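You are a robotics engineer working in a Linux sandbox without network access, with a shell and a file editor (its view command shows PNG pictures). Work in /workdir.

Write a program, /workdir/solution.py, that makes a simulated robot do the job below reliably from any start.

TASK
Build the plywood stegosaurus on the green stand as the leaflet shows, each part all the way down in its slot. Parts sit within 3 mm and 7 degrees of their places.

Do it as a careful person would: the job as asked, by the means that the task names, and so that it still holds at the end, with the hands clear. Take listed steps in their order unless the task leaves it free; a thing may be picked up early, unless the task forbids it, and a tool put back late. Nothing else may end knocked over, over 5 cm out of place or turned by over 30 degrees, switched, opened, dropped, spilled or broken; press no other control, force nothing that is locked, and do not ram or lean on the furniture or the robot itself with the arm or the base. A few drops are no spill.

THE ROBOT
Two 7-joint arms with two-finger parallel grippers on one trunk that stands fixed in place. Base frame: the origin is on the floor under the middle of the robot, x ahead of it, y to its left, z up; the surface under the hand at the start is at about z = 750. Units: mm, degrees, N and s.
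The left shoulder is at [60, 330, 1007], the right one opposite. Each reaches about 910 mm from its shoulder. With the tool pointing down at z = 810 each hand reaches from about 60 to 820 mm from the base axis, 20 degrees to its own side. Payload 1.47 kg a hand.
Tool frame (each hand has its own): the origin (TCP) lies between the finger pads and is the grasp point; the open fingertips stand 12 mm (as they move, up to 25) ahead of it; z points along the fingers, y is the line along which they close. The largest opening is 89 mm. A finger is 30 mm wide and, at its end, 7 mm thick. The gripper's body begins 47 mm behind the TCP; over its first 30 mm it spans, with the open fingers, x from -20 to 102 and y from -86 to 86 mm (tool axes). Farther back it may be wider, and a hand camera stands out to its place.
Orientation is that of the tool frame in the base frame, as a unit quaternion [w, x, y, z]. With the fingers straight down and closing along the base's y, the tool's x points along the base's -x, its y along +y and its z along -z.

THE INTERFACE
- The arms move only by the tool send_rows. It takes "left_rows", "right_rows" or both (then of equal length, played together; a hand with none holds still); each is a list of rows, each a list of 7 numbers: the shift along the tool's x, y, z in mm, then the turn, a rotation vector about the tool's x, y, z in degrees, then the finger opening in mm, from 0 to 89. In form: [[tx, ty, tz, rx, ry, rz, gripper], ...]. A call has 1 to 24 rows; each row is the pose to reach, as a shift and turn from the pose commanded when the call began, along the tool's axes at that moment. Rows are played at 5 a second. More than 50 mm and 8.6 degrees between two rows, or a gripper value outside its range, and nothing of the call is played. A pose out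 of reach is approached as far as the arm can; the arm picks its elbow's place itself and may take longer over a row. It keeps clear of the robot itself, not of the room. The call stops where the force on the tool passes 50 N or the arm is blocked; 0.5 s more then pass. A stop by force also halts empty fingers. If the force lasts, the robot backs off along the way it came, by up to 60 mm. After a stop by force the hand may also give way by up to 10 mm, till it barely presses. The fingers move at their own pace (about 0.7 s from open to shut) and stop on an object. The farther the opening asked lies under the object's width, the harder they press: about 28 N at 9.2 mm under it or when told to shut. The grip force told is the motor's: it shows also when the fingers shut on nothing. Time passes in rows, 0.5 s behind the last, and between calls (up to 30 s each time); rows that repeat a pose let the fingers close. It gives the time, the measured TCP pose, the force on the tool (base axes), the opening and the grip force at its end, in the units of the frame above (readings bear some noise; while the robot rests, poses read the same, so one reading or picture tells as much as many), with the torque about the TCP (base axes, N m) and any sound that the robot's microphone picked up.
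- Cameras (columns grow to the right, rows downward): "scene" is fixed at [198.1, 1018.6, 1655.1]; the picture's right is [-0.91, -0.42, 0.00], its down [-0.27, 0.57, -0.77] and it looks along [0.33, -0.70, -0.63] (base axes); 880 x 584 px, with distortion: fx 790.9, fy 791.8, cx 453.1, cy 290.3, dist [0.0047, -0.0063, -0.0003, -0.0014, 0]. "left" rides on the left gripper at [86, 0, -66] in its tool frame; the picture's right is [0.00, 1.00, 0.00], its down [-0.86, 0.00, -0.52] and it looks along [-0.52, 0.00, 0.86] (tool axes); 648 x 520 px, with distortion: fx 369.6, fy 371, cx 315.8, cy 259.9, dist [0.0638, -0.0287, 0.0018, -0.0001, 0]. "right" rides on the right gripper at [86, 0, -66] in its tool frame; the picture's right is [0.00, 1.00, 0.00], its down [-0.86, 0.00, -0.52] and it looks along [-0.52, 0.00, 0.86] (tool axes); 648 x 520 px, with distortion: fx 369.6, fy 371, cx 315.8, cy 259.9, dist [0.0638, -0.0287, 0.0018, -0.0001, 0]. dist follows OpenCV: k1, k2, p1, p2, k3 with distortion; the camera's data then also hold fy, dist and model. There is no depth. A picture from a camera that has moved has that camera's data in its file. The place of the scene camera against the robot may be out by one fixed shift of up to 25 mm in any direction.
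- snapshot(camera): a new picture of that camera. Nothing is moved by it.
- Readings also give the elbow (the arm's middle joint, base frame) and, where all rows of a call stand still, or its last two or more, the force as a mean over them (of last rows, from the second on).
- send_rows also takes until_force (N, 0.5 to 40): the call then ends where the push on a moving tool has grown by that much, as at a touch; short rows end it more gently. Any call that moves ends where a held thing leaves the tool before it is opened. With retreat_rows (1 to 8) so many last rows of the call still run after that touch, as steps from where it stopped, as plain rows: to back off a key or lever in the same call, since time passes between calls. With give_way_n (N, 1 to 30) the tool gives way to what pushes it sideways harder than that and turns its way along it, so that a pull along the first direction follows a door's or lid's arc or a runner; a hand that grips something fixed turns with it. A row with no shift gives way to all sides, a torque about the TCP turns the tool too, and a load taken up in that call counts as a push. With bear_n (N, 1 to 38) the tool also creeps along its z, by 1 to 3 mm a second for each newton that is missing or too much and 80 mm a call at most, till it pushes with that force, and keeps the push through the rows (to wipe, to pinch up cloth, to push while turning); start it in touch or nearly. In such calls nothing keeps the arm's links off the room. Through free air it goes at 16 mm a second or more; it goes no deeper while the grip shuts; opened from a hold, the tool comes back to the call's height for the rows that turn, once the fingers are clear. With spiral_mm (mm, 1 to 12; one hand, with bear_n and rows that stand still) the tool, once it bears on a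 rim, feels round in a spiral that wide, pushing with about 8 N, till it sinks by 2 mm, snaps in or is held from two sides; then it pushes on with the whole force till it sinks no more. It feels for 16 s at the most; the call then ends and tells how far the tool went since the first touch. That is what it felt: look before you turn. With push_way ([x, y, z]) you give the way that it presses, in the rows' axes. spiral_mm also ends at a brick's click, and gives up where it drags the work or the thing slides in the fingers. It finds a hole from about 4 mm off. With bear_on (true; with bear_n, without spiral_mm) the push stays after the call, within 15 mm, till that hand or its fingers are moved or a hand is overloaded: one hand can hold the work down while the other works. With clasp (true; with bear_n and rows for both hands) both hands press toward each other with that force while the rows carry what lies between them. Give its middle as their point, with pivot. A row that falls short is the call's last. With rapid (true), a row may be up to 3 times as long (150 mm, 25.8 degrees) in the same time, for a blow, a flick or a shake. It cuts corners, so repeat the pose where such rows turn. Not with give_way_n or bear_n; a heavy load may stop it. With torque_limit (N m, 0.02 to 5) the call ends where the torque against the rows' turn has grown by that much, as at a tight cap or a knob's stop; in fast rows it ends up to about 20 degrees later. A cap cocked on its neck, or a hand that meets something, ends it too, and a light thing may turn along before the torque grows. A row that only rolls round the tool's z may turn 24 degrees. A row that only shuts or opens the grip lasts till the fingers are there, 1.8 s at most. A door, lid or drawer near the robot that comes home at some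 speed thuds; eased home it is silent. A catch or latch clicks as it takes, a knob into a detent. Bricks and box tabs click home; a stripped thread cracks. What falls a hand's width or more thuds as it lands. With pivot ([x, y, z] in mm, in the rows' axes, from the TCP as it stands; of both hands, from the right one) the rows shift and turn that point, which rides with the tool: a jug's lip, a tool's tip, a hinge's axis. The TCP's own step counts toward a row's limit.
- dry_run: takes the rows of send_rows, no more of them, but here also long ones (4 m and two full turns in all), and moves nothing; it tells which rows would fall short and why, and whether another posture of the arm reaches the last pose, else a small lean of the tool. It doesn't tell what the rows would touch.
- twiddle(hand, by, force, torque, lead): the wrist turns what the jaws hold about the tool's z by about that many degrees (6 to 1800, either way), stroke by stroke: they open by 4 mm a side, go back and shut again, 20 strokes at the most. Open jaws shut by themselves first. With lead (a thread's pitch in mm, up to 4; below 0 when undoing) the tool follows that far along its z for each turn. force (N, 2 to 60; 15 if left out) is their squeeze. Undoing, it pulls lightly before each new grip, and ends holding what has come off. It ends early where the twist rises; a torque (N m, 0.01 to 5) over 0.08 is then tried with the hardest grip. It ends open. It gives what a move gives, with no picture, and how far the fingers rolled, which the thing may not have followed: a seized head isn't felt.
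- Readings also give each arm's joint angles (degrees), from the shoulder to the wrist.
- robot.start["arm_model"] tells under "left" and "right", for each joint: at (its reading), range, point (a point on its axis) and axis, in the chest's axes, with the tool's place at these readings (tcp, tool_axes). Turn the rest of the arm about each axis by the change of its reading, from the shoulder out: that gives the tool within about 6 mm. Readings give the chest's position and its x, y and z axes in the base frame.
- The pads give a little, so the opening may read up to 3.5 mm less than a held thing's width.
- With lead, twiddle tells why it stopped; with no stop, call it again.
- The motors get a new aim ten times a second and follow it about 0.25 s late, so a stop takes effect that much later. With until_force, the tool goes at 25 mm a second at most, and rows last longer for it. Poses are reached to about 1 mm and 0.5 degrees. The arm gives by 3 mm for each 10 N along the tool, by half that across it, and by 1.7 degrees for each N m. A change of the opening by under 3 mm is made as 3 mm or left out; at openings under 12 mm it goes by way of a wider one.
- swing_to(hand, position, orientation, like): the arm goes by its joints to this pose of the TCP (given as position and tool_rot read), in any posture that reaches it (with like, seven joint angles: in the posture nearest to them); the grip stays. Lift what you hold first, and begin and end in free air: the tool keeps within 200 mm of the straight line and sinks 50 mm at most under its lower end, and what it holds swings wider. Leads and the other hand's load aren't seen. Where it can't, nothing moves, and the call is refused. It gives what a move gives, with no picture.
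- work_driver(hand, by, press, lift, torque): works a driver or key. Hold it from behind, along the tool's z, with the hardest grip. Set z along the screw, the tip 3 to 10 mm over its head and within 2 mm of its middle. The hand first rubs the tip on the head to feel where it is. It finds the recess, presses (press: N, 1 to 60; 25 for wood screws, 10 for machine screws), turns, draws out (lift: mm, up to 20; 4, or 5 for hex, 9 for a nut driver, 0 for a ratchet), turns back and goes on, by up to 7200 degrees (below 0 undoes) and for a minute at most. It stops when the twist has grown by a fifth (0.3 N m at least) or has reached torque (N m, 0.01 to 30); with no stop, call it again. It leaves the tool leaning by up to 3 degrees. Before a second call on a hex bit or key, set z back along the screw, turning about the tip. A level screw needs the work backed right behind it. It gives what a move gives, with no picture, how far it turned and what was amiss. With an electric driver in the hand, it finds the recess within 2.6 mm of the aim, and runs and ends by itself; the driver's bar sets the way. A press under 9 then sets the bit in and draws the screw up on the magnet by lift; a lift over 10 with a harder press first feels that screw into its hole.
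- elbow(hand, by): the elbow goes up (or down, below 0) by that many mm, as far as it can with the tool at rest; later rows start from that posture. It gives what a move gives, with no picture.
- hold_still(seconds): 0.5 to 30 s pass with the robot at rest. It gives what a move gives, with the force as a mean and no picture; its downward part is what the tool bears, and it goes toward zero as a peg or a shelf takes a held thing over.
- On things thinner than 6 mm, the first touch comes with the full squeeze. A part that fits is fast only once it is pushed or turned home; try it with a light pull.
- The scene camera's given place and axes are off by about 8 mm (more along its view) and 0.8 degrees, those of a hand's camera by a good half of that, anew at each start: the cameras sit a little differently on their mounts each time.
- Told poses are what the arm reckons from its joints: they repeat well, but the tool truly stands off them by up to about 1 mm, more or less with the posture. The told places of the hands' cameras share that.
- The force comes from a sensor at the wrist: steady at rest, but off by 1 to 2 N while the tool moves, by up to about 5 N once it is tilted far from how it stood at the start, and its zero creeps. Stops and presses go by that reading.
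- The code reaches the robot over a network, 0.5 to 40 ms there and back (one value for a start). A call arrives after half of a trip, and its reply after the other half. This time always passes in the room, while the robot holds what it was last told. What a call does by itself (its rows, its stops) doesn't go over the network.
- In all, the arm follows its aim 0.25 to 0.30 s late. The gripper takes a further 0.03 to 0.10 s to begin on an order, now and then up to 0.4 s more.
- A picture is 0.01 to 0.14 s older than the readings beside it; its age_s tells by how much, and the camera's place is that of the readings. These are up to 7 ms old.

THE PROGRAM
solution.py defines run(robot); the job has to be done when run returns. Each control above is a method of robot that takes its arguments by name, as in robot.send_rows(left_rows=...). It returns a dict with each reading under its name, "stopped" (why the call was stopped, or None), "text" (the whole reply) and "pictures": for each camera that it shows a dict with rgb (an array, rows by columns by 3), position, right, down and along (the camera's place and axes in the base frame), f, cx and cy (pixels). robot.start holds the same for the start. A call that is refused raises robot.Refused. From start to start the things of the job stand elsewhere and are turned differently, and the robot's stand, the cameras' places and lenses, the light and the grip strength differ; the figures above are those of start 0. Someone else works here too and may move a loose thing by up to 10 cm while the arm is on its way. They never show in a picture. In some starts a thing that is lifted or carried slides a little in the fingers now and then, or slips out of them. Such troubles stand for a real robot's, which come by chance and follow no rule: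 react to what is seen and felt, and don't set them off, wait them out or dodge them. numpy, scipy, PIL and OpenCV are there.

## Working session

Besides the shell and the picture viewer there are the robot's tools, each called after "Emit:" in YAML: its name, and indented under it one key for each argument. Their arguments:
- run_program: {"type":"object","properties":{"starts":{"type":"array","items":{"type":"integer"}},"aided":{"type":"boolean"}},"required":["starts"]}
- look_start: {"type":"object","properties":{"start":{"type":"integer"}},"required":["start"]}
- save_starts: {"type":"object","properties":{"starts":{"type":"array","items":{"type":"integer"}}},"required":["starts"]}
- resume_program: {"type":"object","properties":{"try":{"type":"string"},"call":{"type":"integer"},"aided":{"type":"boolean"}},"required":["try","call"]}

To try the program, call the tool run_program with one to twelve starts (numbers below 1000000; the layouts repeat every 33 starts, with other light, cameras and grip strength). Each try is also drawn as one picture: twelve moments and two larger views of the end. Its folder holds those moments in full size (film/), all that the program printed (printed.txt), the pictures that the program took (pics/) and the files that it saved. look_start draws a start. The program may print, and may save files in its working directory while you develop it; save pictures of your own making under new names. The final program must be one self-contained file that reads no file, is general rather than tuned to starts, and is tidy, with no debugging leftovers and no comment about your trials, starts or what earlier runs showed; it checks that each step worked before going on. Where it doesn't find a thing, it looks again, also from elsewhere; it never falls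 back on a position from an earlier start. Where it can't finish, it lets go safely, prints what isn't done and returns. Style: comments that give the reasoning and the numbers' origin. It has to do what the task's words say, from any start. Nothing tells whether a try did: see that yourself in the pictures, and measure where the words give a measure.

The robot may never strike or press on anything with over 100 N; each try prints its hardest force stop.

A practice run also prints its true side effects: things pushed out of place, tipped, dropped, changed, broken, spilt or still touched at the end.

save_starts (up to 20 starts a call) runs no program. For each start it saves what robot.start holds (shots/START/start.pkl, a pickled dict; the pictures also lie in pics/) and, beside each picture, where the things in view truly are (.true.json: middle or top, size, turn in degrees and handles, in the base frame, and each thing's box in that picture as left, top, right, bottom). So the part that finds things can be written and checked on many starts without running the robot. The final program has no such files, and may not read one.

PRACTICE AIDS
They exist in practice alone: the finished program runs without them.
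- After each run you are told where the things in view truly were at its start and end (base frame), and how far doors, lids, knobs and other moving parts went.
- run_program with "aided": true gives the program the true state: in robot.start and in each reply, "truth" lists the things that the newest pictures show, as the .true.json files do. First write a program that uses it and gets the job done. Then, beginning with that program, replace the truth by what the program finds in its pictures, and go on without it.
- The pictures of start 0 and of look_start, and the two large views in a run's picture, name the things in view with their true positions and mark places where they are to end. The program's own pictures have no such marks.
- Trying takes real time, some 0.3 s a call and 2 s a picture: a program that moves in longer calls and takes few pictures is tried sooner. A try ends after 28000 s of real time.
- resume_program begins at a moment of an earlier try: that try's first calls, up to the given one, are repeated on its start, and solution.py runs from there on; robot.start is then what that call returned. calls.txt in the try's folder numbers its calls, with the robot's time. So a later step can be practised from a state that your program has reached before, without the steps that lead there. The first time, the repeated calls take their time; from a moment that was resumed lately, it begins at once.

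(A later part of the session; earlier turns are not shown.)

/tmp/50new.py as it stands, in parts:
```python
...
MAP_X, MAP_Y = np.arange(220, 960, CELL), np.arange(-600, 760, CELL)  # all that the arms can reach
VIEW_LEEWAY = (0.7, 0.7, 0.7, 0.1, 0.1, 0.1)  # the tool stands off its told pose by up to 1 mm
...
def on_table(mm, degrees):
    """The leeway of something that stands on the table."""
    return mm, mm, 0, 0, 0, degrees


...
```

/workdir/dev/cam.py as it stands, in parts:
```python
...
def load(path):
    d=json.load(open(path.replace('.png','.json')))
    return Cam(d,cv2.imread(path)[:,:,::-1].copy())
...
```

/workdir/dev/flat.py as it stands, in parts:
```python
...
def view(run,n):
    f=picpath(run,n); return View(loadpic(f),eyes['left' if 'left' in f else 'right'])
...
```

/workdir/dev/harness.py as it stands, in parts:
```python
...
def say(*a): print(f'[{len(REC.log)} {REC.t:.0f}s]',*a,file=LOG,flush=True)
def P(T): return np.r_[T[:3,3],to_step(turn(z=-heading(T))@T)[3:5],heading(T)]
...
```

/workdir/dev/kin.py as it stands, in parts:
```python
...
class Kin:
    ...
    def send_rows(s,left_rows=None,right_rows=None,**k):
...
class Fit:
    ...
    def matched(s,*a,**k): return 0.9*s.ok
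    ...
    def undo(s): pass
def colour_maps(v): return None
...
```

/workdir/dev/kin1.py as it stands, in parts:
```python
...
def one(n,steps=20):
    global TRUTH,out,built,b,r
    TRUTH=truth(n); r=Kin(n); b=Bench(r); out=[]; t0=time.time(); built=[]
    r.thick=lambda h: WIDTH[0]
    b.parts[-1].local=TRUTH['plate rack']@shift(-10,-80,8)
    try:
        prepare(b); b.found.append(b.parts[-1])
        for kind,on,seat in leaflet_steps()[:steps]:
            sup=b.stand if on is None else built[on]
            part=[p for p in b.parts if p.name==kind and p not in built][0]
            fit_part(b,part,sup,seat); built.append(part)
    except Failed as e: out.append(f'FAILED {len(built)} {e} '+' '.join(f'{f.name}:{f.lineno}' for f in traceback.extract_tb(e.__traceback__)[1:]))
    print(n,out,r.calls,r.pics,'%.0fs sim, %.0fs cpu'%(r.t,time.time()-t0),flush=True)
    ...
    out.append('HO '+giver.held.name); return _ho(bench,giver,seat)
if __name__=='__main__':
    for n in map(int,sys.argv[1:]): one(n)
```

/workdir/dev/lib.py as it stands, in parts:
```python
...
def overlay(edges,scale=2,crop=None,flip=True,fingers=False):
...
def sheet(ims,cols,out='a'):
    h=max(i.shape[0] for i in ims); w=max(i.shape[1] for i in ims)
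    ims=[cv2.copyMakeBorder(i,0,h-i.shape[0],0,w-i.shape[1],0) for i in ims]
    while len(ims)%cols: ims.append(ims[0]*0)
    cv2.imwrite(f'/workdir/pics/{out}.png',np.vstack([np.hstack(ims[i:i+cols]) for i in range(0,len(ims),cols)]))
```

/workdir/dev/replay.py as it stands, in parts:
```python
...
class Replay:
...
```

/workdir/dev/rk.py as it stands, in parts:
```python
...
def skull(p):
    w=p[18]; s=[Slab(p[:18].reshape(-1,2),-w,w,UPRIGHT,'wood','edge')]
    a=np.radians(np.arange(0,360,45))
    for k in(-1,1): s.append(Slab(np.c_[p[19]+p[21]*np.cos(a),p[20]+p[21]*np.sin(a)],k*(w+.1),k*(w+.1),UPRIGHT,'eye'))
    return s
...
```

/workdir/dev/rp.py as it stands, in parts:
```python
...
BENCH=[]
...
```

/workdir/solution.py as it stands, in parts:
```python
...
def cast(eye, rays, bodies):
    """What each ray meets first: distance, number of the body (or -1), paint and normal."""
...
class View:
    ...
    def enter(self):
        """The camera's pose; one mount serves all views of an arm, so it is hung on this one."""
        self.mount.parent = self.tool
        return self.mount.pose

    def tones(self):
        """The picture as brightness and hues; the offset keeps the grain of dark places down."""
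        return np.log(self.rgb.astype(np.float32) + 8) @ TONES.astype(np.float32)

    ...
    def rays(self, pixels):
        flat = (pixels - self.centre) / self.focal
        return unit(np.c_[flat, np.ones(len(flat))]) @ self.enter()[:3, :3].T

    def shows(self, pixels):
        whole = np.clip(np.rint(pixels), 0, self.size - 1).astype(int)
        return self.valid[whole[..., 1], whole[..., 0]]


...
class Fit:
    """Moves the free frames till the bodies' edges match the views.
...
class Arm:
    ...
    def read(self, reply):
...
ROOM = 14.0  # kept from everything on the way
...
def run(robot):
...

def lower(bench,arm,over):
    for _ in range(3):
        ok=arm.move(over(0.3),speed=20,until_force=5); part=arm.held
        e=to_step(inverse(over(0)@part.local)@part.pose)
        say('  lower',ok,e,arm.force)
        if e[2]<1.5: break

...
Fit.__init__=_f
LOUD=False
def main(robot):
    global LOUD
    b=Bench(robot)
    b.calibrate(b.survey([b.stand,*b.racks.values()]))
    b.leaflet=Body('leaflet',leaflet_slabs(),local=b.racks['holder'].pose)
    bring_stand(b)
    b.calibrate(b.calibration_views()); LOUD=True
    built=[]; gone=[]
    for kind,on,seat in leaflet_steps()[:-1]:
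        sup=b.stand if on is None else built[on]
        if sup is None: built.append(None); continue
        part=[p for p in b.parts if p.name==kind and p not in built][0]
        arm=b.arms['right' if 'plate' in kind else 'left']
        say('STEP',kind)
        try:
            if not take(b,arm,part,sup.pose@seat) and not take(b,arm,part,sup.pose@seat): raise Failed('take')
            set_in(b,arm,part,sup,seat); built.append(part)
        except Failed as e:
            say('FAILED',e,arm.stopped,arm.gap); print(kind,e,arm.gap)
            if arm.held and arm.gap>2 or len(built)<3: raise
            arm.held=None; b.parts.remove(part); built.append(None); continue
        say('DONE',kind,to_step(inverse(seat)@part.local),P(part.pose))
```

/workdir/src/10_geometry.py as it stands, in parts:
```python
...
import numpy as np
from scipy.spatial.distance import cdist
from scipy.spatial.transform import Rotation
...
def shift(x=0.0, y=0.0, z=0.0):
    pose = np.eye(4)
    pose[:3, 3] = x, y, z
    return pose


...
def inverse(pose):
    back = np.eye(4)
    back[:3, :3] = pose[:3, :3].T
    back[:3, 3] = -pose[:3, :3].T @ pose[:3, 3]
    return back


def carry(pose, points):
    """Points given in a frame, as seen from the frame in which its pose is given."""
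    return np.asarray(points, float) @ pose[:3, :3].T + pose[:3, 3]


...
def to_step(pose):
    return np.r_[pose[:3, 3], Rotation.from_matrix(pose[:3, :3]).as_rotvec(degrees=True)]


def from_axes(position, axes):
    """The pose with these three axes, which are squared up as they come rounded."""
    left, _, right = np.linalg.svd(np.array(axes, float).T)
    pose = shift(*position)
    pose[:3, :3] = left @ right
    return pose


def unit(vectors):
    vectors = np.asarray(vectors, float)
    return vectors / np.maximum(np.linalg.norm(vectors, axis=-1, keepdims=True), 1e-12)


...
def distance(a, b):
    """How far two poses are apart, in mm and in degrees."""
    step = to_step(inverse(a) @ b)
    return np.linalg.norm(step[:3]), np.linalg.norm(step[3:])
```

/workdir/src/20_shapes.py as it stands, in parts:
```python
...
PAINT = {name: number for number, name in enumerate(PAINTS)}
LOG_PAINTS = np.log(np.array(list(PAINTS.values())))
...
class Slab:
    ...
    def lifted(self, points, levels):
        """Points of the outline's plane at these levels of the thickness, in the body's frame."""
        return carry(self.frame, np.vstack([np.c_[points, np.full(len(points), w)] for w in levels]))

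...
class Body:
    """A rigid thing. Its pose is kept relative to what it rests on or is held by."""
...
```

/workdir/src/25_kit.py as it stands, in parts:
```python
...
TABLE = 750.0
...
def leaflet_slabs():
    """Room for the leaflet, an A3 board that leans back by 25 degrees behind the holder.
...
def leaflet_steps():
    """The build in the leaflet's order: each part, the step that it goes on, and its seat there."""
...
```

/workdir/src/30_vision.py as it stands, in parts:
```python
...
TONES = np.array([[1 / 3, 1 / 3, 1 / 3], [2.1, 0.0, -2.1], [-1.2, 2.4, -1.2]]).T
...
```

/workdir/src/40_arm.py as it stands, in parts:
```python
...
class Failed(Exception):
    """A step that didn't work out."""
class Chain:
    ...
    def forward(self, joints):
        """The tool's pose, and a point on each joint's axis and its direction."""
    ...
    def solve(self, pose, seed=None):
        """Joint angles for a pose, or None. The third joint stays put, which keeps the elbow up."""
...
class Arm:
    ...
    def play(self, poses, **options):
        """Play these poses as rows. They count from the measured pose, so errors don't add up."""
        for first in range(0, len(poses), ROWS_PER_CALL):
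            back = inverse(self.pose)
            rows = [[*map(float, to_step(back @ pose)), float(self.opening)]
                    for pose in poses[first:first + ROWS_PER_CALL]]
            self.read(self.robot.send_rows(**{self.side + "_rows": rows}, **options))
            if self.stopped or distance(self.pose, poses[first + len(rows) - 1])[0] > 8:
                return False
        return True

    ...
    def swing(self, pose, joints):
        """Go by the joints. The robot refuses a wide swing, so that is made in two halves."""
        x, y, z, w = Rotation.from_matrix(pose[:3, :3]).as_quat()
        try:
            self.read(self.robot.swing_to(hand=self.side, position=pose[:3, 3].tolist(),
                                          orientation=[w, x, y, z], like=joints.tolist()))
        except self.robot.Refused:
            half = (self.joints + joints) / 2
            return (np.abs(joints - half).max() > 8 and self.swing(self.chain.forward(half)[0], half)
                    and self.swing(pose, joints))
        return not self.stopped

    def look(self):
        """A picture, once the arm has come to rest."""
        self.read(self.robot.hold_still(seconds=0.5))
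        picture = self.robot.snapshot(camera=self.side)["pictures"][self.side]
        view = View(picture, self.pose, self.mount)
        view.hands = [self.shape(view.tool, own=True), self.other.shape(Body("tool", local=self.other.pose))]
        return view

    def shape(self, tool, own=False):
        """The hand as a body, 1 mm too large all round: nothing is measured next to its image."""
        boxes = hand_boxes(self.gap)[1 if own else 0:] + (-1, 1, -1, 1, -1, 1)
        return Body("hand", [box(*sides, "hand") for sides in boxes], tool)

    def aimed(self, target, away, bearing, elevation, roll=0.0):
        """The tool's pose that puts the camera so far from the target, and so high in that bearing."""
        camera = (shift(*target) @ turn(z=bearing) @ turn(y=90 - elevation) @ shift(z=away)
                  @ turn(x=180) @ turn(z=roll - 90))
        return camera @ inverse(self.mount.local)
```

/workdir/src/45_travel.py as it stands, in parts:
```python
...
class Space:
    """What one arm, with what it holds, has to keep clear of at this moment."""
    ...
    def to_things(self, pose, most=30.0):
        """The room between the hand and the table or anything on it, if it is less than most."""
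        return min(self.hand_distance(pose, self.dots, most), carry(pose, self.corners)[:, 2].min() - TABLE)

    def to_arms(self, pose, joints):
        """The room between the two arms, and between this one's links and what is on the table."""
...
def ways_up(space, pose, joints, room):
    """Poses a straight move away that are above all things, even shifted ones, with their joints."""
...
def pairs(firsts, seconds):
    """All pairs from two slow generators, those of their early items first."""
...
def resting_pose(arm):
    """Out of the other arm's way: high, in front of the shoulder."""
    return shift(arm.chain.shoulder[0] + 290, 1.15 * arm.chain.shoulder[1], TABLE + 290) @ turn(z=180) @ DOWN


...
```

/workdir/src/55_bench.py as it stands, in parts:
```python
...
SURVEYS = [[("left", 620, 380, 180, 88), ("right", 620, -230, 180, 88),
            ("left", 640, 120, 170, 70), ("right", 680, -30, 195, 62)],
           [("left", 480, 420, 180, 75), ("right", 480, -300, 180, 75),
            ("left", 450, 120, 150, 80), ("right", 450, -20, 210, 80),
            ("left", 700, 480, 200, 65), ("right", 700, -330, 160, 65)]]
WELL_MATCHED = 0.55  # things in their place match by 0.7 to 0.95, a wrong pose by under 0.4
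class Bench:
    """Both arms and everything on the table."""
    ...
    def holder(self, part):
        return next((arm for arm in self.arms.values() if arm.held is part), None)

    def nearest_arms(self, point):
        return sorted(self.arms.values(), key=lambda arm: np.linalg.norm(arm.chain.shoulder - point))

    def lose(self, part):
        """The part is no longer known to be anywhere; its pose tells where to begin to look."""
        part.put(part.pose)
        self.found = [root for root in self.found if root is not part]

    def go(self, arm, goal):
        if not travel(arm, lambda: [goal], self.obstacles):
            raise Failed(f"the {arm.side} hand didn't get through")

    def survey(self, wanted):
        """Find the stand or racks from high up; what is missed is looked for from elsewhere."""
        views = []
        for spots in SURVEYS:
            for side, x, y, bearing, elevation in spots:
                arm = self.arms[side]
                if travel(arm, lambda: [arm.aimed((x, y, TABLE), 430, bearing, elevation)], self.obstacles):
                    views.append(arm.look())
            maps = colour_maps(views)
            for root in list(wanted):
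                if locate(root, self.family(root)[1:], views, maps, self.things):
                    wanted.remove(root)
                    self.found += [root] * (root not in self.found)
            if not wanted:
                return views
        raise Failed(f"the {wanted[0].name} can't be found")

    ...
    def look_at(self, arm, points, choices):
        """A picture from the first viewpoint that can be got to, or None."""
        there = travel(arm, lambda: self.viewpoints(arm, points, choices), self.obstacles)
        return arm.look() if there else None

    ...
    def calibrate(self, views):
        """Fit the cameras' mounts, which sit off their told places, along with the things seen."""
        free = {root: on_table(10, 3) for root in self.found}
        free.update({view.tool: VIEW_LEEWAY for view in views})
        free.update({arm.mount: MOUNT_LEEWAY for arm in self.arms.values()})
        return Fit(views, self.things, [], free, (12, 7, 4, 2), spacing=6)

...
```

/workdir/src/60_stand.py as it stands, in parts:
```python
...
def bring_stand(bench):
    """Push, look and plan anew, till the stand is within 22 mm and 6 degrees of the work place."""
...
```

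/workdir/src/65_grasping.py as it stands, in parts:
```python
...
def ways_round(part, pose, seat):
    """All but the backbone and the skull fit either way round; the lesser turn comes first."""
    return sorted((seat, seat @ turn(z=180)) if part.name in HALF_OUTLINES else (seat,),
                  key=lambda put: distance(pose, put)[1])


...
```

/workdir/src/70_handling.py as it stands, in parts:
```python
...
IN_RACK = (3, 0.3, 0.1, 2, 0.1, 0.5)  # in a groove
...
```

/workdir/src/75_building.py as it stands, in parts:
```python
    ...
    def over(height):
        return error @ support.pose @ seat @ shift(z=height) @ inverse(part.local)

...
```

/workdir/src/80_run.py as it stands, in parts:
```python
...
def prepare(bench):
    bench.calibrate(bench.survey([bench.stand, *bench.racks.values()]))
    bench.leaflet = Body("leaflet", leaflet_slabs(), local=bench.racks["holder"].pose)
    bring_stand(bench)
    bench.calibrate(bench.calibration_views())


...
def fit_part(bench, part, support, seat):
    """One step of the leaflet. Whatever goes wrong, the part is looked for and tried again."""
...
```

```bash
cd /workdir && export OMP_NUM_THREADS=1; (python3 dev/kin1.py $(seq 0 32) > /tmp/kin_all.txt 2>&1 &); cat dev/replay.py; cat > dev/colstat.py <<'EOF'
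exec(open('/workdir/dev/rp.py').read())
run_=sys.argv[1]; DATA=[]
_F2=Fit.__init__
def _f2(s,views,bodies,scene,free,*a,**k):
    _F2(s,views,bodies,scene,free,*a,**k)
    if len(views)==1 and BENCH and len(BENCH[0].found)==4 and BENCH[0].leaflet and s.frames[-1].slabs and s.frames[-1].parent is not None and len(DATA)<5:
        v=views[0]; cam=v.enter(); px=np.mgrid[2:648:3,2:520:3].reshape(2,-1).T
        far,own,paint,normal=cast(cam[:3,3],v.rays(px),BENCH[0].things+v.hands)
        sh=(len(range(2,648,3)),-1); lab=(paint*2+(normal[:,2]<0.5)).reshape(sh).astype(np.uint8)
        pure=(cv2.erode(lab,np.ones((3,3)))==cv2.dilate(lab,np.ones((3,3)))).ravel()&v.shows(px)
        t=cv2.blur(v.tones(),(3,3))[px[:,1],px[:,0]]
        grey=np.median(t[(own<0)&pure&(np.abs(t[:,1:]).max(1)<0.8)],0)
        DATA.append((lab.ravel()[pure],(t-grey)[pure],grey))
Fit.__init__=_f2
sys.stdout=open('/dev/null','w')
src=open(os.environ['SRC']).read(); exec(src[src.index('def lower(bench'):].replace('LOUD=True','LOUD=False'))
try: run(Replay(run_))
except End: pass
sys.stdout=sys.__stdout__
pickle.dump(DATA,open(f'/tmp/col_{run_}.pkl','wb')); print(run_,len(DATA),[d[2] for d in DATA[:2]])
EOF
for r in 2 3 4 8 5 7; do SRC=runs/018_start$r/solution.py python3 dev/colstat.py 018_start$r 2>&1 | tail -1; done
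python3 - <<'EOF'
import pickle,glob,numpy as np
np.set_printoptions(precision=2,suppress=True,linewidth=200)
names="table wood edge rack green label hole eye red orange yellow hand".split()
D={f:pickle.load(open(f,'rb')) for f in sorted(glob.glob('/tmp/col_*.pkl'))}
for lab in range(24):
  for f,d in D.items():
    if not d: continue
    t=np.vstack([x[1][x[0]==lab] for x in d])
    if len(t)>60 and names[lab//2] not in('hand','label','hole'): print(names[lab//2],'up' if lab%2 else 'lv',f[-5],len(t),*[np.percentile(t[:,k],[2,50,98]) for k in range(3)])
EOF
```

```text
"""replay.py RUN [solution file]: run the program against the recorded replies"""
import sys,glob,pickle,cv2,os
class End(BaseException): pass
class Replay:
    replay=True
    class Refused(Exception): pass
    def __init__(s,run):
        s.start,s.log=pickle.load(open(glob.glob(f'/workdir/runs/{run}/rec.pkl')[0],'rb')); s.n=0
        s.pics=sorted(f for f in glob.glob(f'/workdir/runs/{run}/pics/*.png') if not os.path.basename(f).startswith('000')); s.pics=s.pics[len(s.pics)-sum(l[0]=='snapshot' for l in s.log):]; s.k=0
    def __getattr__(s,name):
        def call(**kw):
            if s.n>=len(s.log): raise End('end of record')
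            nm,k,out=s.log[s.n]; s.n+=1
            if nm!=name: raise End(f'diverged at {s.n}: {nm} vs {name}')
            if isinstance(out,str): raise s.Refused(out)
            out=dict(out)
            if out.get('pictures'): out['pictures']={c:dict(v,rgb=cv2.imread(s.pics[s.k])[:,:,::-1].copy(),file=s.pics[s.k]) for c,v in out['pictures'].items()}; s.k+=1
            return out
        return call
018_start2 5 [array([ 4.87, -0.05,  0.06], dtype=float32), array([ 4.87, -0.01,  0.05], dtype=float32)]
018_start3 5 [array([ 4.56, -0.03,  0.08], dtype=float32), array([ 4.94, -0.08,  0.04], dtype=float32)]
018_start4 5 [array([ 4.51, -0.  ,  0.09], dtype=float32), array([4.63, 0.03, 0.09], dtype=float32)]
018_start8 5 [array([4.65, 0.05, 0.07], dtype=float32), array([4.79, 0.17, 0.07], dtype=float32)]
018_start5 4 [array([4.87, 0.21, 0.09], dtype=float32), array([5.02, 0.25, 0.07], dtype=float32)]
018_start7 1 [array([ 4.53, -0.16,  0.11], dtype=float32)]
table lv 2 103361 [-0.53 -0.    0.37] [-0.23  0.    0.49] [-0.04  0.    0.08]
table lv 3 111493 [-0.83 -0.    0.43] [-0.27  0.    0.71] [-0.06  0.    0.14]
table lv 4 110642 [-0.67 -0.    0.38] [-0.13  0.    0.53] [-0.03  0.    0.13]
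table lv 5 82858 [-0.54  0.    0.33] [-0.33  0.    0.38] [-0.03  0.    0.09]
table lv 7 20122 [-0.77 -0.    0.21] [-0.03  0.    0.36] [-0.03  0.    0.12]
table lv 8 110025 [-0.63 -0.    0.4 ] [-0.12  0.    0.47] [-0.04  0.    0.11]
wood up 2 5386 [-0.58 -0.23 -0.01] [0.92 1.09 1.23] [0.12 0.16 0.28]
wood up 3 5184 [-0.71 -0.3   0.08] [0.87 1.02 1.16] [0.12 0.16 0.3 ]
wood up 4 5448 [-0.57 -0.28  0.03] [0.94 1.06 1.21] [0.13 0.16 0.28]
wood up 5 4304 [-0.79 -0.49 -0.11] [0.86 1.02 1.18] [0.13 0.17 0.31]
wood up 7 1463 [-0.46 -0.25  0.02] [0.97 1.04 1.12] [0.15 0.17 0.2 ]
wood up 8 5205 [-0.59 -0.26  0.03] [0.89 1.05 1.18] [0.12 0.17 0.28]
edge lv 2 202 [-0.86 -0.46 -0.34] [0.89 1.02 1.2 ] [-0.1  -0.06 -0.02]
edge lv 3 193 [-0.53 -0.33 -0.2 ] [0.78 0.98 1.18] [-0.1  -0.07 -0.03]
edge lv 4 230 [-0.97 -0.43 -0.26] [0.9  1.06 1.18] [-0.09 -0.06 -0.02]
edge lv 5 115 [-0.96 -0.72 -0.56] [0.91 0.99 1.27] [-0.09 -0.06 -0.01]
edge lv 7 181 [-0.72 -0.31 -0.2 ] [1.   1.09 1.2 ] [-0.1  -0.06 -0.  ]
edge lv 8 162 [-0.73 -0.43 -0.3 ] [0.92 1.04 1.2 ] [-0.11 -0.06  0.  ]
rack lv 2 8065 [-1.03 -0.63 -0.33] [0.55 0.85 1.03] [-0.11 -0.06 -0.01]
rack lv 3 6395 [-0.95 -0.61 -0.37] [0.4  0.81 0.96] [-0.1  -0.07 -0.03]
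rack lv 4 7002 [-1.1  -0.57 -0.25] [0.62 0.84 1.02] [-0.11 -0.07 -0.01]
rack lv 5 4904 [-1.07 -0.71 -0.44] [0.59 0.82 0.98] [-0.11 -0.08 -0.03]
rack lv 7 3357 [-0.85 -0.42 -0.12] [0.61 0.74 0.95] [-0.12 -0.09 -0.06]
rack lv 8 6279 [-1.11 -0.6  -0.28] [0.63 0.81 1.01] [-0.13 -0.07  0.01]
rack up 2 384 [-1.63 -1.37 -0.94] [0.8  1.18 1.4 ] [-0.13 -0.03  0.06]
rack up 3 114 [-1.59 -1.39 -0.87] [0.72 1.02 1.25] [-0.09 -0.03  0.07]
rack up 4 257 [-1.73 -1.33 -0.78] [0.67 1.13 1.34] [-0.09 -0.01  0.05]
rack up 5 230 [-1.68 -1.41 -0.92] [0.8  1.14 1.36] [-0.16 -0.02  0.09]
rack up 8 252 [-1.62 -1.33 -0.91] [0.79 1.11 1.44] [-0.08 -0.01  0.09]
green lv 2 6046 [-0.69 -0.48 -0.32] [0.47 0.55 0.64] [0.75 0.83 0.93]
green lv 3 6061 [-0.61 -0.48 -0.33] [0.29 0.45 0.54] [0.63 0.74 0.82]
green lv 4 6091 [-0.7  -0.43 -0.13] [0.49 0.55 0.61] [0.76 0.82 0.91]
green lv 5 6021 [-0.77 -0.54 -0.24] [0.42 0.51 0.64] [0.71 0.79 0.89]
green lv 8 6070 [-0.78 -0.5  -0.33] [0.47 0.53 0.61] [0.75 0.83 0.93]
green up 2 233 [-1.26 -1.12 -0.86] [0.53 0.64 0.75] [0.78 0.88 0.98]
green up 3 238 [-1.45 -1.28 -0.98] [0.56 0.64 0.73] [0.71 0.87 0.92]
green up 4 238 [-1.14 -1.02 -0.93] [0.46 0.62 0.68] [0.68 0.88 0.93]
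green up 5 231 [-1.45 -1.27 -0.92] [0.49 0.65 0.84] [0.66 0.87 0.99]
green up 8 230 [-1.23 -1.09 -0.83] [0.4  0.6  0.68] [0.7  0.87 0.95]
orange up 2 380 [-1.08 -0.87 -0.72] [3.39 3.6  3.85] [0.46 0.55 0.67]
orange up 5 156 [-1.06 -0.87 -0.74] [3.04 3.25 3.51] [0.34 0.46 0.57]
yellow up 4 61 [-1.06 -0.86 -0.64] [2.86 3.17 3.51] [0.96 1.17 1.33]
yellow up 5 114 [-1.2  -0.99 -0.76] [2.71 3.05 3.44] [0.92 1.14 1.31]
```

```bash
cd /workdir && cat > src/58_search.py <<'EOF'


# ----------------------------------------------------------------------------------------------
# Searching for a loose part, which may lie any way: poses are tried against the colour of its faces
# where nothing known explains that colour, and the best are handed to the edge fit
# ----------------------------------------------------------------------------------------------

LOOSE = (4, 4, 4, 6, 6, 6)


class Evidence:
    """For every second pixel of a view: 1 for unexplained paint, -1 for another colour, else 0."""

    def __init__(self, view, paint, scene):
        self.view, self.camera = view, view.enter()
        tones = cv2.blur(view.tones(), (3, 3))[::2, ::2]
        pixels = 2 * np.indices(tones.shape[:2])[::-1].reshape(2, -1).T
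        far, owner, known, _ = cast(self.camera[:3, 3], view.rays(pixels), scene + view.hands)
        self.far, owner, known = (array.reshape(tones.shape[:2]) for array in (far, owner, known))
        bare = (owner < 0) & (np.abs(tones[..., 1:]).max(-1) < 0.8)
        hue = (tones - (np.median(tones[bare], 0) if bare.any() else 0)) @ (0, 1, 1j)
        # Shade changes a hue's strength by up to a quarter; the racks' hue is 15 degrees off the wood's.
        hue /= LOG_PAINTS[paint] @ TONES @ (0, 1, 1j)
        alike = (np.abs(np.angle(hue, deg=True)) < 7.5) & (np.abs(hue) > 0.72) & (np.abs(hue) < 1.5)
        explained = np.isin(known, (paint, PAINT["label"], PAINT["hand"])).astype(np.uint8)
        fresh = (alike & (cv2.dilate(explained, np.ones((3, 3))) == 0)).astype(np.uint8)
        self.score = (cv2.morphologyEx(fresh, cv2.MORPH_OPEN, np.ones((2, 2))) - 1.0 * ~alike) * view.valid[::2, ::2]

    def at(self, points):
        """The score where these points would show; 0 if they would be hidden."""
        seen = carry(inverse(self.camera), points)
        column, row = np.moveaxis(np.clip(self.view.pixels(seen) + 1, 0, self.view.size - 1).astype(int) // 2, -1, 0)
        return self.score[row, column] * (np.linalg.norm(seen, axis=-1) < self.far[row, column] + 6)


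def hot_spots(evidence, centre, reach, step):
    """Up to three clouds of points that at least two views take for the part, the largest first."""
    grid = np.moveaxis(np.mgrid[centre[0] - reach:centre[0] + reach:step, centre[1] - reach:centre[1] + reach:step,
                                TABLE + 4:TABLE + 170:step], 0, -1)
    votes = sum(each.at(grid) for each in evidence)
    weight = np.where(votes > 1.5, votes, 0)
    clouds, count = ndimage.label(ndimage.binary_dilation(weight > 0, np.ones((3, 3, 3))))
    sizes = ndimage.sum(weight ** 2, clouds, range(1, count + 1))
    return [grid[(clouds == number + 1) & (weight > 0)] for number in np.argsort(-sizes)[:3]]


def likely_poses(part, evidence, cloud):
    """Poses in which the part's face covers the most evidence, by repeated trial and selection."""
    slab, random = part.slabs[0], np.random.default_rng(0)
    face = slab.lifted(slab.grid(np.sqrt(len(slab.grid(2)) * 4 / 70)), [0])
    middle, size = face.mean(0), np.ptp(face, axis=0).max()

    def merit(turns, places):
        points = np.einsum("hij,nj->hni", turns.as_matrix(), face - middle) + places[:, None]
        normals, total = turns.apply((0, 1, 0)), 0
        for each in evidence:
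            facing = (normals * unit(each.camera[:3, 3] - places)).sum(1)
            near_side = points + (slab.high * np.sign(facing)[:, None] * normals)[:, None]
            total = total + np.abs(facing) * each.at(near_side).mean(1)
        return total - 0.1 * np.maximum(TABLE - points[..., 2].min(1), 0)

    # A third of the first tries lie about flat, a third stand about upright, a third are anyhow.
    angles = random.uniform(-180, 180, (6000, 3))
    angles[:2000, 1] = random.choice((-90, 90), 2000) + random.normal(0, 10, 2000)
    angles[2000:4000, :2] = random.normal(0, 10, (2000, 2))
    turns = Rotation.from_euler("yxz", angles, degrees=True)
    places = (cloud[random.integers(len(cloud), size=len(angles))] + cloud.mean(0)) / 2
    best = np.argsort(-merit(turns, places))[:120]
    turns, places = turns[best], places[best]
    for spread in np.geomspace(7, 1, 14):
        parents = np.repeat(np.arange(len(places)), 16)
        noise = random.normal(0, spread, (len(parents), 6)) * (np.arange(len(parents)) % 16 > 0)[:, None]
        turns = turns[parents] * Rotation.from_rotvec(noise[:, :3] * (2, 120 / size, 120 / size), degrees=True)
        places = places[parents] + 0.6 * noise[:, 3:]
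        merits = merit(turns, places).reshape(-1, 16)
        best = (16 * np.arange(len(merits)) + merits.argmax(1))[np.argsort(-merits.max(1))]
        turns, places = turns[best], places[best]
    poses = []
    for axes, place in zip(turns.as_matrix(), places):
        pose = from_axes(place, axes.T) @ shift(*-middle)
        if all(np.hypot(*distance(ways_round(part, pose, other)[0], pose)) > 12 for other in poses):
            poses.append(pose)
    return poses[:8]


def seek(bench, part, views, spot):
    """Find the part near a spot in these views. True if it is found, and then it counts as loose."""
    before = part.pose
    bench.lose(part)
    evidence = [Evidence(view, part.slabs[0].face, bench.obstacles) for view in views]
    best = (0, before)
    for cloud in hot_spots(evidence, spot, 230, 5):
        for pose in likely_poses(part, evidence, cloud):
            part.local = pose
            fit = Fit(views, [part], bench.things, {part: LOOSE}, (9, 5, 3, 2), spacing=3)
            best = max(best, (fit.matched(), part.local), key=lambda result: result[0])
        if best[0] > WELL_MATCHED:
            break
    part.local = best[1] if best[0] > 0.45 else before
    bench.found += [part] * int(best[0] > 0.45)
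    return best[0] > 0.45


def views_round(bench, spot):
    """Pictures of a spot from three sides and from above, with the things in them brought up to date."""
    views, points = [], spot + np.array([(0, 0, 0), (30, 0, 0), (-30, 0, 0), (0, 30, 0), (0, -30, 0)])
    for bearing, elevation in ((180, 80), (80, 55), (-20, 62), (-110, 55)):
        choices = [(away, bearing + off, elevation + up, roll) for away in (300, 360) for up in (0, 10)
                   for off in (0, 25, -25) for roll in (180, 0)]
        looks = (bench.look_at(arm, points, choices) for arm in bench.nearest_arms(spot))
        views += itertools.islice(filter(None, looks), 1)
    free = {**{root: on_table(2, 0.7) for root in bench.found if root not in bench.parts},
            **{view.tool: VIEW_LEEWAY for view in views}}
    Fit(views, bench.things, [], free, (8, 4, 2), spacing=6)
    return views


def search(bench, part):
    """Look for a loose part round where it was last known to be, then all over the table."""
    bench.lose(part)

    def spots():
        yield np.r_[part.middle[:2], TABLE + 25]
        views = [view for spots in SURVEYS for view in bench.views_from_above(spots)]
        evidence = [Evidence(view, part.slabs[0].face, bench.obstacles) for view in views]
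        yield from (cloud.mean(0) for cloud in hot_spots(evidence, (MAP_X.mean(), MAP_Y.mean()), 680, 8))

    for spot in spots():
        views = views_round(bench, spot)
        if seek(bench, part, views, spot):
            break
    else:
        raise Failed(f"the {part.name} can't be found")

    # What fell may have knocked a neighbour over.
    neighbours = [other for other in bench.parts if other.parent in bench.racks.values()
                  and np.linalg.norm(other.middle - part.middle) < 150]
    if neighbours:
        fit = Fit(views, neighbours, bench.things, {other: IN_RACK for other in neighbours})
        for other in [other for other in neighbours if fit.count(other)[1] > 40 and fit.matched(other) < 0.35]:
            seek(bench, other, views, spot)


def recheck(bench, part, view):
    """Follow a loose part by the little that the hand's own view may differ from the earlier ones."""
    fit = Fit([view], [part], bench.things, {part: (1, 1, 1, 1, 1, 1)}, (8, 4, 2), spacing=3)
    if fit.matched(tolerance=1.8) < 0.3:
        fit.undo()
        raise Failed(f"the {part.name} is no longer where it was")
EOF
python3 - <<'EOF'
p='/workdir/src/55_bench.py'; s=open(p).read()
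old=s[s.index("    def survey(self, wanted):"):s.index("            maps = colour_maps(views)")]
new='''    def views_from_above(self, spots):
        views = []
        for side, x, y, bearing, elevation in spots:
            arm = self.arms[side]
            if travel(arm, lambda: [arm.aimed((x, y, TABLE), 430, bearing, elevation)], self.obstacles):
                views.append(arm.look())
        return views

    def survey(self, wanted):
        """Find the stand or racks from high up; what is missed is looked for from elsewhere."""
        views = []
        for spots in SURVEYS:
            views += self.views_from_above(spots)
'''
s=s.replace(old,new)
open(p,'w').write(s)
p='/workdir/src/10_geometry.py'; s=open(p).read()
s=s.replace("from scipy.spatial.distance","from scipy import ndimage\nfrom scipy.spatial.distance")
open(p,'w').write(s)
p='/workdir/src/80_run.py'; s=open(p).read()
s=s.replace('''    bring_stand(bench)
''','''    skull = bench.parts[-1]
    skull.local = bench.racks["plate rack"].pose @ shift(0, -80, 8)
    search(bench, skull)
    bring_stand(bench)
''')
open(p,'w').write(s)
EOF
cat > dev/e6.py <<'EOF'


# ---- dev experiment: the whole job with logging
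_F=Fit.__init__
LOUD=False
def _f(s,views,bodies,scene,free,*a,**k):
    _F(s,views,bodies,scene,free,*a,**k)
    import sys
    who=sys._getframe(1).f_code.co_name
    if who in('_fi','_f2'): who=sys._getframe(2).f_code.co_name
    if LOUD and s.frames and s.frames[-1].slabs and s.frames[-1] in bodies:
        fr,old=s.frames[-1],s.before[-1]
        if who=='check' and s.matched(tolerance=1.8)>0.7 and np.abs(to_step(inverse(old)@fr.local)).max()<1.5: return
        say('    fit',who,len(views),fr.name,to_step(inverse(old)@fr.local) if who!='seek' else P(fr.pose),'m %.2f n%d'%(s.matched(fr),s.count(fr)[1]))
Fit.__init__=_f
def logged(name,show=lambda *a:''):
    f=globals()[name]
    def g(*a,**k):
        c=time.process_time()
        try: out=f(*a,**k)
        except Failed as e: say(' ',name,'FAILED',e); raise
        say(' ',name,show(out,*a),'cpu %.1f'%(time.process_time()-c)); return out
    globals()[name]=g
G=lambda o: o and f'{o[0].tips[:3,3]} z{o[0].tips[:3,2]} x{o[0].tips[:3,0]} w{o[0].width:.0f} lean {o[1]}'
logged('search',lambda o,b,p: f'{p.name} {P(p.pose)} n {p.pose[:3,1]} mid {p.middle}')
logged('direct_grip',lambda o,b,a,*r: f'{a.side} {G(o)}'); logged('first_grip',lambda o,b,a,*r: f'{a.side} {G(o)}')
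logged('pick',lambda o,b,a,*r: f'gap {a.gap}'); logged('hand_over',lambda o,*r: f'{o.side} {o.gap}'); logged('lay_down'); logged('set_in'); logged('sight')
logged('lower',lambda o,a,over,h,e: f'{o} h {h} {to_step(inverse(over(0)@a.held.local)@a.held.pose)} F {a.force} {a.stopped}')
_ft=feel_to
def feel_to(a,g,f):
    o=_ft(a,g,f)
    if o>1.2: say('  feel_to short',o,a.force)
    return o
def before_step(b,k,part): pass
def main(robot):
    global LOUD,B
    B=b=Bench(robot); LOUD=True
    prepare(b); built=[]
    for k,(kind,on,seat) in enumerate(leaflet_steps()):
        sup=b.stand if on is None else built[on]
        part=[p for p in b.parts if p.name==kind and p not in built][0]
        say('STEP',k,kind); before_step(b,k,part)
        try: fit_part(b,part,sup,seat)
        except Failed as e:
            say('GAVE UP',e); print(e)
            if k<4 or b.holder(part): raise
        built.append(part)
        say('DONE',kind,to_step(inverse(seat)@part.local),P(part.pose))
    for arm in b.arms.values(): b.go(arm,resting_pose(arm))
    for arm in b.arms.values():
        for bearing in (180,0):
            b.look_at(arm,b.stand.pose[:3,3]+np.array([[0,0,90.]]),[(a,bearing+o,e,180) for a in(300,350) for e in (35,45,55) for o in (0,30,-30,60,-60)])
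        b.go(arm,resting_pose(arm))
EOF
cat > /tmp/t.py <<'EOF'
exec(open('/workdir/dev/rp.py').read())
def main(robot):
    b=Bench(robot); views=b.survey([b.stand,*b.racks.values()]); b.calibrate(views)
    b.leaflet=Body('leaflet',leaflet_slabs(),local=b.racks['holder'].pose)
    sk=b.parts[-1]; t=time.time()
    print(seek(b,sk,views,carry(b.racks['plate rack'].pose,(0,-80,8))),P(sk.pose),sk.middle,time.time()-t,file=sys.stderr)
    f=Fit(views[1::2],[sk],b.things,{},(3,)); print(f.matched(),file=sys.stderr)
    ev=Evidence(views[1],PAINT['wood'],[t for t in b.obstacles if t is not sk])
    IM.append(cv2.resize(((ev.score+1)*127).astype(np.uint8),(648,520),interpolation=0)[...,None].repeat(3,2)); IM.append(overlay(f.edges[0],1,flip=False))
IM=[]
class R2(Replay):
    def __getattr__(s,name):
        def call(**kw):
            # loose replay: moves jump to the next hold_still
            if name in('send_rows','swing_to'):
                k=s.n
                while s.log[k][0]!='hold_still': k+=1
                s.n=k; return dict(s.log[k][2],stopped=None)
            return Replay.__getattr__(s,name)(**kw)
        return call
travel=lambda arm,g,t: arm.read(arm.robot.send_rows()) or True
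for r in sys.argv[1:]: run(R2(r))
sheet(IM,2)
EOF
python3 /tmp/t.py 018_start2 018_start7 2>&1 | tail; cat /tmp/kin_all.txt
```

```text
False [0. 0. 0. 0. 0. 0.] [11.3  0.  12. ] 3.237874746322632
0.0
True [ 488.65 -170.62  757.63   92.1     0.38 -122.  ] [ 472.5  -173.85  757.1 ] 4.613078832626343
0.8961038961038961
real 15 cpu 15
real 16 cpu 16
0 [] 681 196 1028s sim, 17s cpu
1 [] 705 198 1040s sim, 18s cpu
2 [] 707 198 1032s sim, 18s cpu
3 [] 697 197 1039s sim, 19s cpu
4 [] 700 198 1011s sim, 24s cpu
the left hand didn't get through; trying again
the left hand didn't get through; trying again
the left hand didn't get through; trying again
the left hand didn't get through; trying again
the left hand didn't get through; trying again
the left hand didn't get through; trying again
the left hand didn't get through; trying again
the left hand didn't get through; trying again
5 ['FAILED 2 the backbone is not in its place fit_part:39'] 245 47 415s sim, 21s cpu
   SHORT left [737.33  34.98 831.18] [ 17.64  69.89   0.    32.65  20.4   74.07 -87.59]
   SHORT left [738.69  34.75 838.61] [ 17.64  69.89   0.    32.65  20.4   74.07 -87.59]
6 ['backbone lean 8'] 681 196 1004s sim, 17s cpu
7 [] 669 195 976s sim, 15s cpu
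8 [] 674 195 977s sim, 16s cpu
9 [] 733 201 1101s sim, 22s cpu
the left hand didn't get through; trying again
the left hand didn't get through; trying again
the left hand didn't get through; trying again
the left hand didn't get through; trying again
the left hand didn't get through; trying again
the left hand didn't get through; trying again
the left hand didn't get through; trying again
the left hand didn't get through; trying again
10 ['FAILED 2 the backbone is not in its place fit_part:39'] 209 44 356s sim, 14s cpu
the right hand didn't get through; trying again
the right hand didn't get through; trying again
the right hand didn't get through; trying again
the right hand didn't get through; trying again
the right hand didn't get through; trying again
the right hand didn't get through; trying again
the right hand didn't get through; trying again
the right hand didn't get through; trying again
11 ['FAILED 13 the large plate is not in its place fit_part:39'] 551 144 848s sim, 22s cpu
12 [] 713 199 1057s sim, 19s cpu
13 [] 682 196 1007s sim, 17s cpu
14 [] 714 199 1074s sim, 20s cpu
there is no way to grip the plain rib; trying again
there is no way to grip the plain rib; trying again
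there is no way to grip the plain rib; trying again
there is no way to grip the plain rib; trying again
there is no way to grip the plain rib; trying again
there is no way to grip the plain rib; trying again
there is no way to grip the plain rib; trying again
there is no way to grip the plain rib; trying again
15 ['FAILED 4 the plain rib is not in its place fit_part:39'] 208 60 319s sim, 279s cpu
16 [] 668 195 1002s sim, 15s cpu
```

View /workdir/pics/a.png

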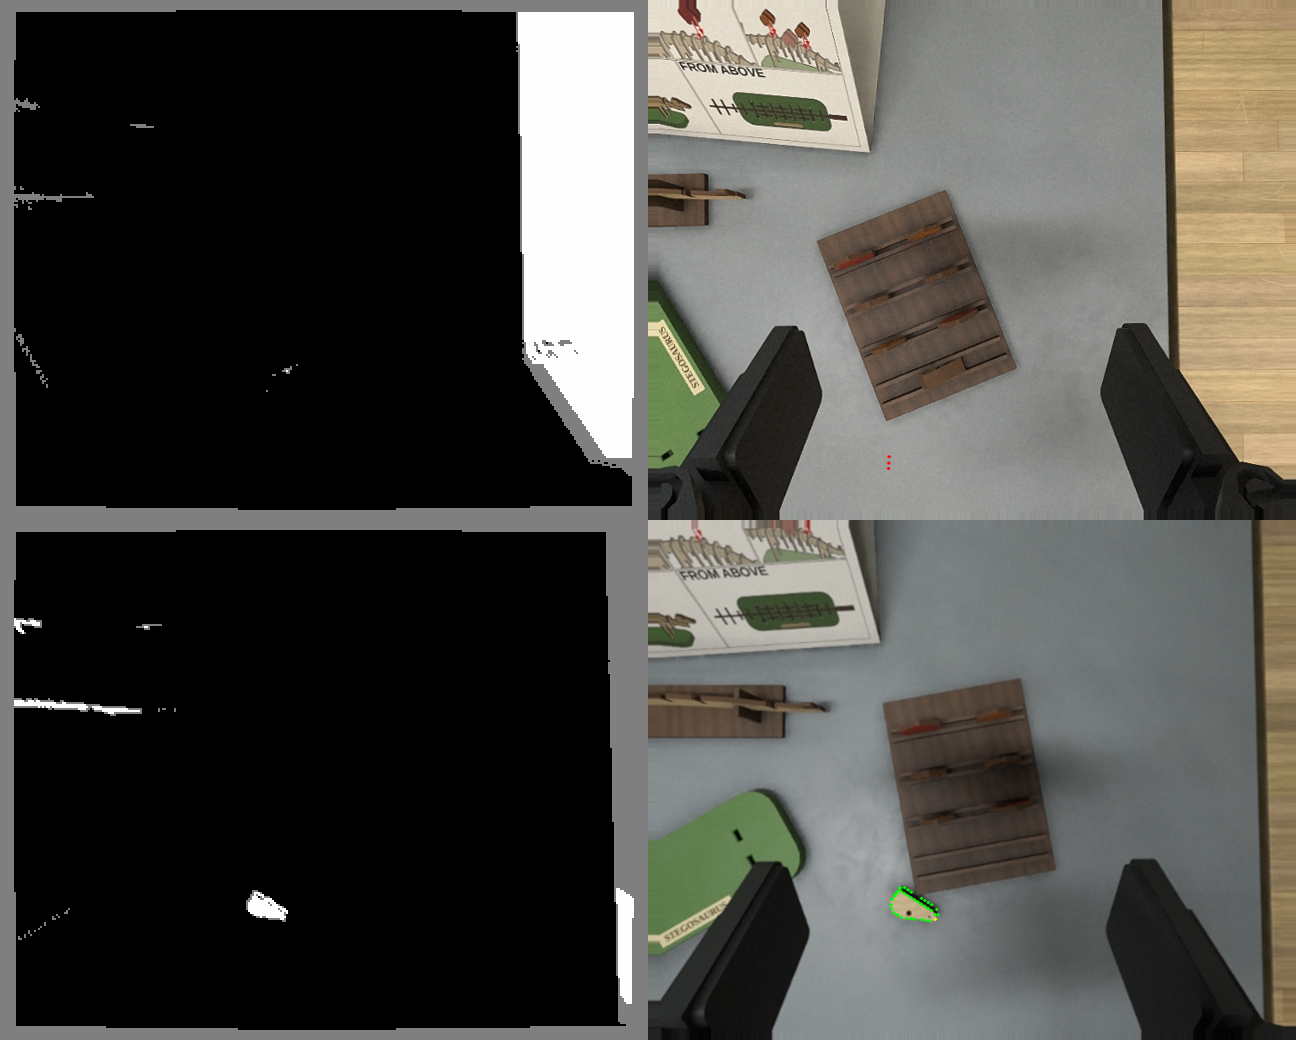

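```bash
cd /workdir && export OMP_NUM_THREADS=1; python3 - <<'EOF'
p='/workdir/src/58_search.py'; s=open(p).read()
old=s[s.index("        fresh = (alike &"):s.index("    def at(self, points):")]
new='''        # The floor is wooden too, but what shows of it runs out of the picture.
        valid = view.valid[::2, ::2]
        patches = ndimage.label(alike & ~ndimage.binary_dilation(explained) | ~valid)[0]
        fresh = ndimage.binary_opening(~np.isin(patches, (0, *np.unique(patches[~valid]))), np.ones((2, 2)))
        self.score = (fresh - 1.0 * ~alike) * valid

'''
s=s.replace(old,new).replace('PAINT["hand"])).astype(np.uint8)','PAINT["hand"]))')
open(p,'w').write(s)
EOF
cat > dev/kd.py <<'EOF'
exec(open('/workdir/dev/kin1.py').read().replace("if __name__=='__main__'","if 0"))
ATTEMPTS=1
opw=plan_way
def plan_way(arm,goal,things):
    w=opw(arm,goal,things)
    if w is None:
        space=Space(arm,things); leaving, coming = (min(ROOM, space.to_things(pose) - 1.5) for pose in (arm.pose, goal))
        U=list(ways_up(space,arm.pose,arm.joints,leaving)); j=arm.chain.solve(goal); D=list(ways_up(space,goal,j,coming)); why=[]
        for (up,f),(dn,l) in list(pairs(U,D))[:3]:
            w_=[(round(space.to_things(arm.chain.forward(j)[0])),round(space.to_arms(arm.chain.forward(j)[0],j))) for j in np.linspace(f,l,30)]
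            why.append((min(a for a,b in w_),min(b for a,b in w_)))
        print('   noway',len(built),arm.side,arm.pose[:3,3],'->',goal[:3,3],goal[:3,2],goal[:3,0],'ups',len(U),'downs',len(D),'ik',j,'room',space.to_things(goal),j is not None and space.to_arms(goal,j),why,'other',arm.other.pose[:3,3])
    return w
for n in map(int,sys.argv[1:]): one(n)
EOF
V=1 python3 dev/kd.py 5 10 11 2>&1 | grep -v "pick" | cut -c1-300; grep -v "trying again" /tmp/kin_all.txt | tail -22
```

```text
   noway 1 left [743.83 503.87 876.41] -> [442.83 -38.61 993.4 ] [ 0.17 -0.   -0.98] [ 0.98 -0.01  0.17] ups 6 downs 0 ik [ 46.65   5.61   0.   107.87  -8.34  59.84  50.05] room 30.0 -46.65406828128653 [] other [405.37  19.01 935.29]
   noway 2 left [706.77 208.5  928.47] -> [748.58 143.41 873.18] [-0.05 -0.34 -0.94] [-0.15 -0.93  0.34] ups 6 downs 0 ik None room 15.381598787014479 False [] other [ 405.18 -148.96  926.44]
   noway 2 left [706.77 208.5  928.47] -> [748.58 143.41 873.18] [-0.05 -0.34 -0.94] [-0.15 -0.93  0.34] ups 6 downs 0 ik None room 15.381598787014479 False [] other [ 350.   -379.61 1040.  ]
   noway 2 left [ 350.    379.38 1040.  ] -> [748.58 143.41 873.18] [-0.05 -0.34 -0.94] [-0.15 -0.93  0.34] ups 6 downs 0 ik None room 15.381598787014479 False [] other [ 350.   -379.61 1040.  ]
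   noway 2 left [ 350.    379.38 1040.  ] -> [748.58 143.41 873.18] [-0.05 -0.34 -0.94] [-0.15 -0.93  0.34] ups 6 downs 0 ik None room 15.381598787014479 False [] other [ 350.   -379.61 1040.  ]
the left hand didn't get through; trying again
5 ['FAILED 2 the backbone is not in its place fit_part:42'] 203 40 321s sim, 10s cpu
   noway 1 left [713.54 386.01 876.78] -> [438.74 -52.34 993.78] [ 0.  0. -1.] [1.   0.04 0.  ] ups 6 downs 0 ik [45.25 12.16  0.   97.45 -0.   70.39 47.47] room 30.0 -36.73001089021945 [] other [394.72   3.22 934.45]
   noway 2 left [701.29  84.27 928.38] -> [756.84  55.05 868.88] [-0.03 -0.64 -0.77] [-0.03 -0.77  0.64] ups 6 downs 0 ik None room 11.152023998072991 False [] other [ 402.09 -164.6   925.59]
   noway 2 left [701.29  84.27 928.38] -> [756.84  55.05 868.88] [-0.03 -0.64 -0.77] [-0.03 -0.77  0.64] ups 6 downs 0 ik None room 11.152023998072991 False [] other [ 350.   -379.61 1040.  ]
   noway 2 left [ 350.    379.38 1040.  ] -> [756.84  55.05 868.88] [-0.03 -0.64 -0.77] [-0.03 -0.77  0.64] ups 6 downs 0 ik None room 11.152023998072991 False [] other [ 350.   -379.61 1040.  ]
   noway 2 left [ 350.    379.38 1040.  ] -> [756.84  55.05 868.88] [-0.03 -0.64 -0.77] [-0.03 -0.77  0.64] ups 6 downs 0 ik None room 11.152023998072991 False [] other [ 350.   -379.61 1040.  ]
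the left hand didn't get through; trying again
10 ['FAILED 2 the backbone is not in its place fit_part:42'] 167 37 266s sim, 5s cpu
   noway 1 left [771.17 436.65 876.41] -> [432.51 -54.68 993.4 ] [ 0.17  0.01 -0.98] [0.98 0.07 0.17] ups 6 downs 0 ik [ 48.99   7.04   0.   105.9   -9.12  61.35  57.19] room 30.0 -46.61551769889469 [] other [471.04   5.6  934.45]
   noway 6 left [607.68 422.04 826.18] -> [455.18 -24.93 959.38] [ 0.  0. -1.] [1.   0.07 0.  ] ups 6 downs 0 ik [ 41.93  11.98   0.   103.37  -0.01  64.66  46.17] room 30.0 14.724196308952836 [] other [360.82 -38.5  985.64]
   noway 8 left [698.56 407.66 813.08] -> [459.46 -82.77 946.28] [ 0.  0. -1.] [1.   0.07 0.  ] ups 6 downs 0 ik [45.94 20.97  0.   93.08 -0.   65.95 50.18] room 30.0 -32.655605145914706 [] other [394.44 -28.35 991.5 ]
   noway 13 right [ 726.69 -205.73  915.5 ] -> [ 782.14 -219.14  853.29] [ 0.04  0.34 -0.94] [-0.11 -0.93 -0.34] ups 6 downs 0 ik None room 30.0 False [] other [415.98 226.88 930.19]
   noway 13 right [ 726.69 -205.73  915.5 ] -> [ 782.14 -219.14  853.29] [ 0.04  0.34 -0.94] [-0.11 -0.93 -0.34] ups 6 downs 0 ik None room 30.0 False [] other [ 349.8   379.45 1039.93]
   noway 13 right [ 349.8  -379.45 1039.92] -> [ 782.14 -219.14  853.29] [ 0.04  0.34 -0.94] [-0.11 -0.93 -0.34] ups 6 downs 0 ik None room 30.0 False [] other [ 349.8   379.45 1039.93]
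   noway 13 right [ 349.8  -379.45 1039.92] -> [ 782.14 -219.14  853.29] [ 0.04  0.34 -0.94] [-0.11 -0.93 -0.34] ups 6 downs 0 ik None room 30.0 False [] other [ 349.8   379.45 1039.93]
the right hand didn't get through; trying again
11 ['FAILED 13 the large plate is not in its place fit_part:42'] 509 137 758s sim, 12s cpu
0 [] 681 196 1028s sim, 17s cpu
1 [] 705 198 1040s sim, 18s cpu
2 [] 707 198 1032s sim, 18s cpu
3 [] 697 197 1039s sim, 19s cpu
4 [] 700 198 1011s sim, 24s cpu
5 ['FAILED 2 the backbone is not in its place fit_part:39'] 245 47 415s sim, 21s cpu
   SHORT left [737.33  34.98 831.18] [ 17.64  69.89   0.    32.65  20.4   74.07 -87.59]
   SHORT left [738.69  34.75 838.61] [ 17.64  69.89   0.    32.65  20.4   74.07 -87.59]
6 ['backbone lean 8'] 681 196 1004s sim, 17s cpu
7 [] 669 195 976s sim, 15s cpu
8 [] 674 195 977s sim, 16s cpu
9 [] 733 201 1101s sim, 22s cpu
10 ['FAILED 2 the backbone is not in its place fit_part:39'] 209 44 356s sim, 14s cpu
11 ['FAILED 13 the large plate is not in its place fit_part:39'] 551 144 848s sim, 22s cpu
12 [] 713 199 1057s sim, 19s cpu
13 [] 682 196 1007s sim, 17s cpu
14 [] 714 199 1074s sim, 20s cpu
15 ['FAILED 4 the plain rib is not in its place fit_part:39'] 208 60 319s sim, 279s cpu
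16 [] 668 195 1002s sim, 15s cpu
17 [] 692 197 1015s sim, 16s cpu
18 ['backbone lean 6'] 684 197 990s sim, 12s cpu
19 [] 725 200 1080s sim, 14s cpu
```

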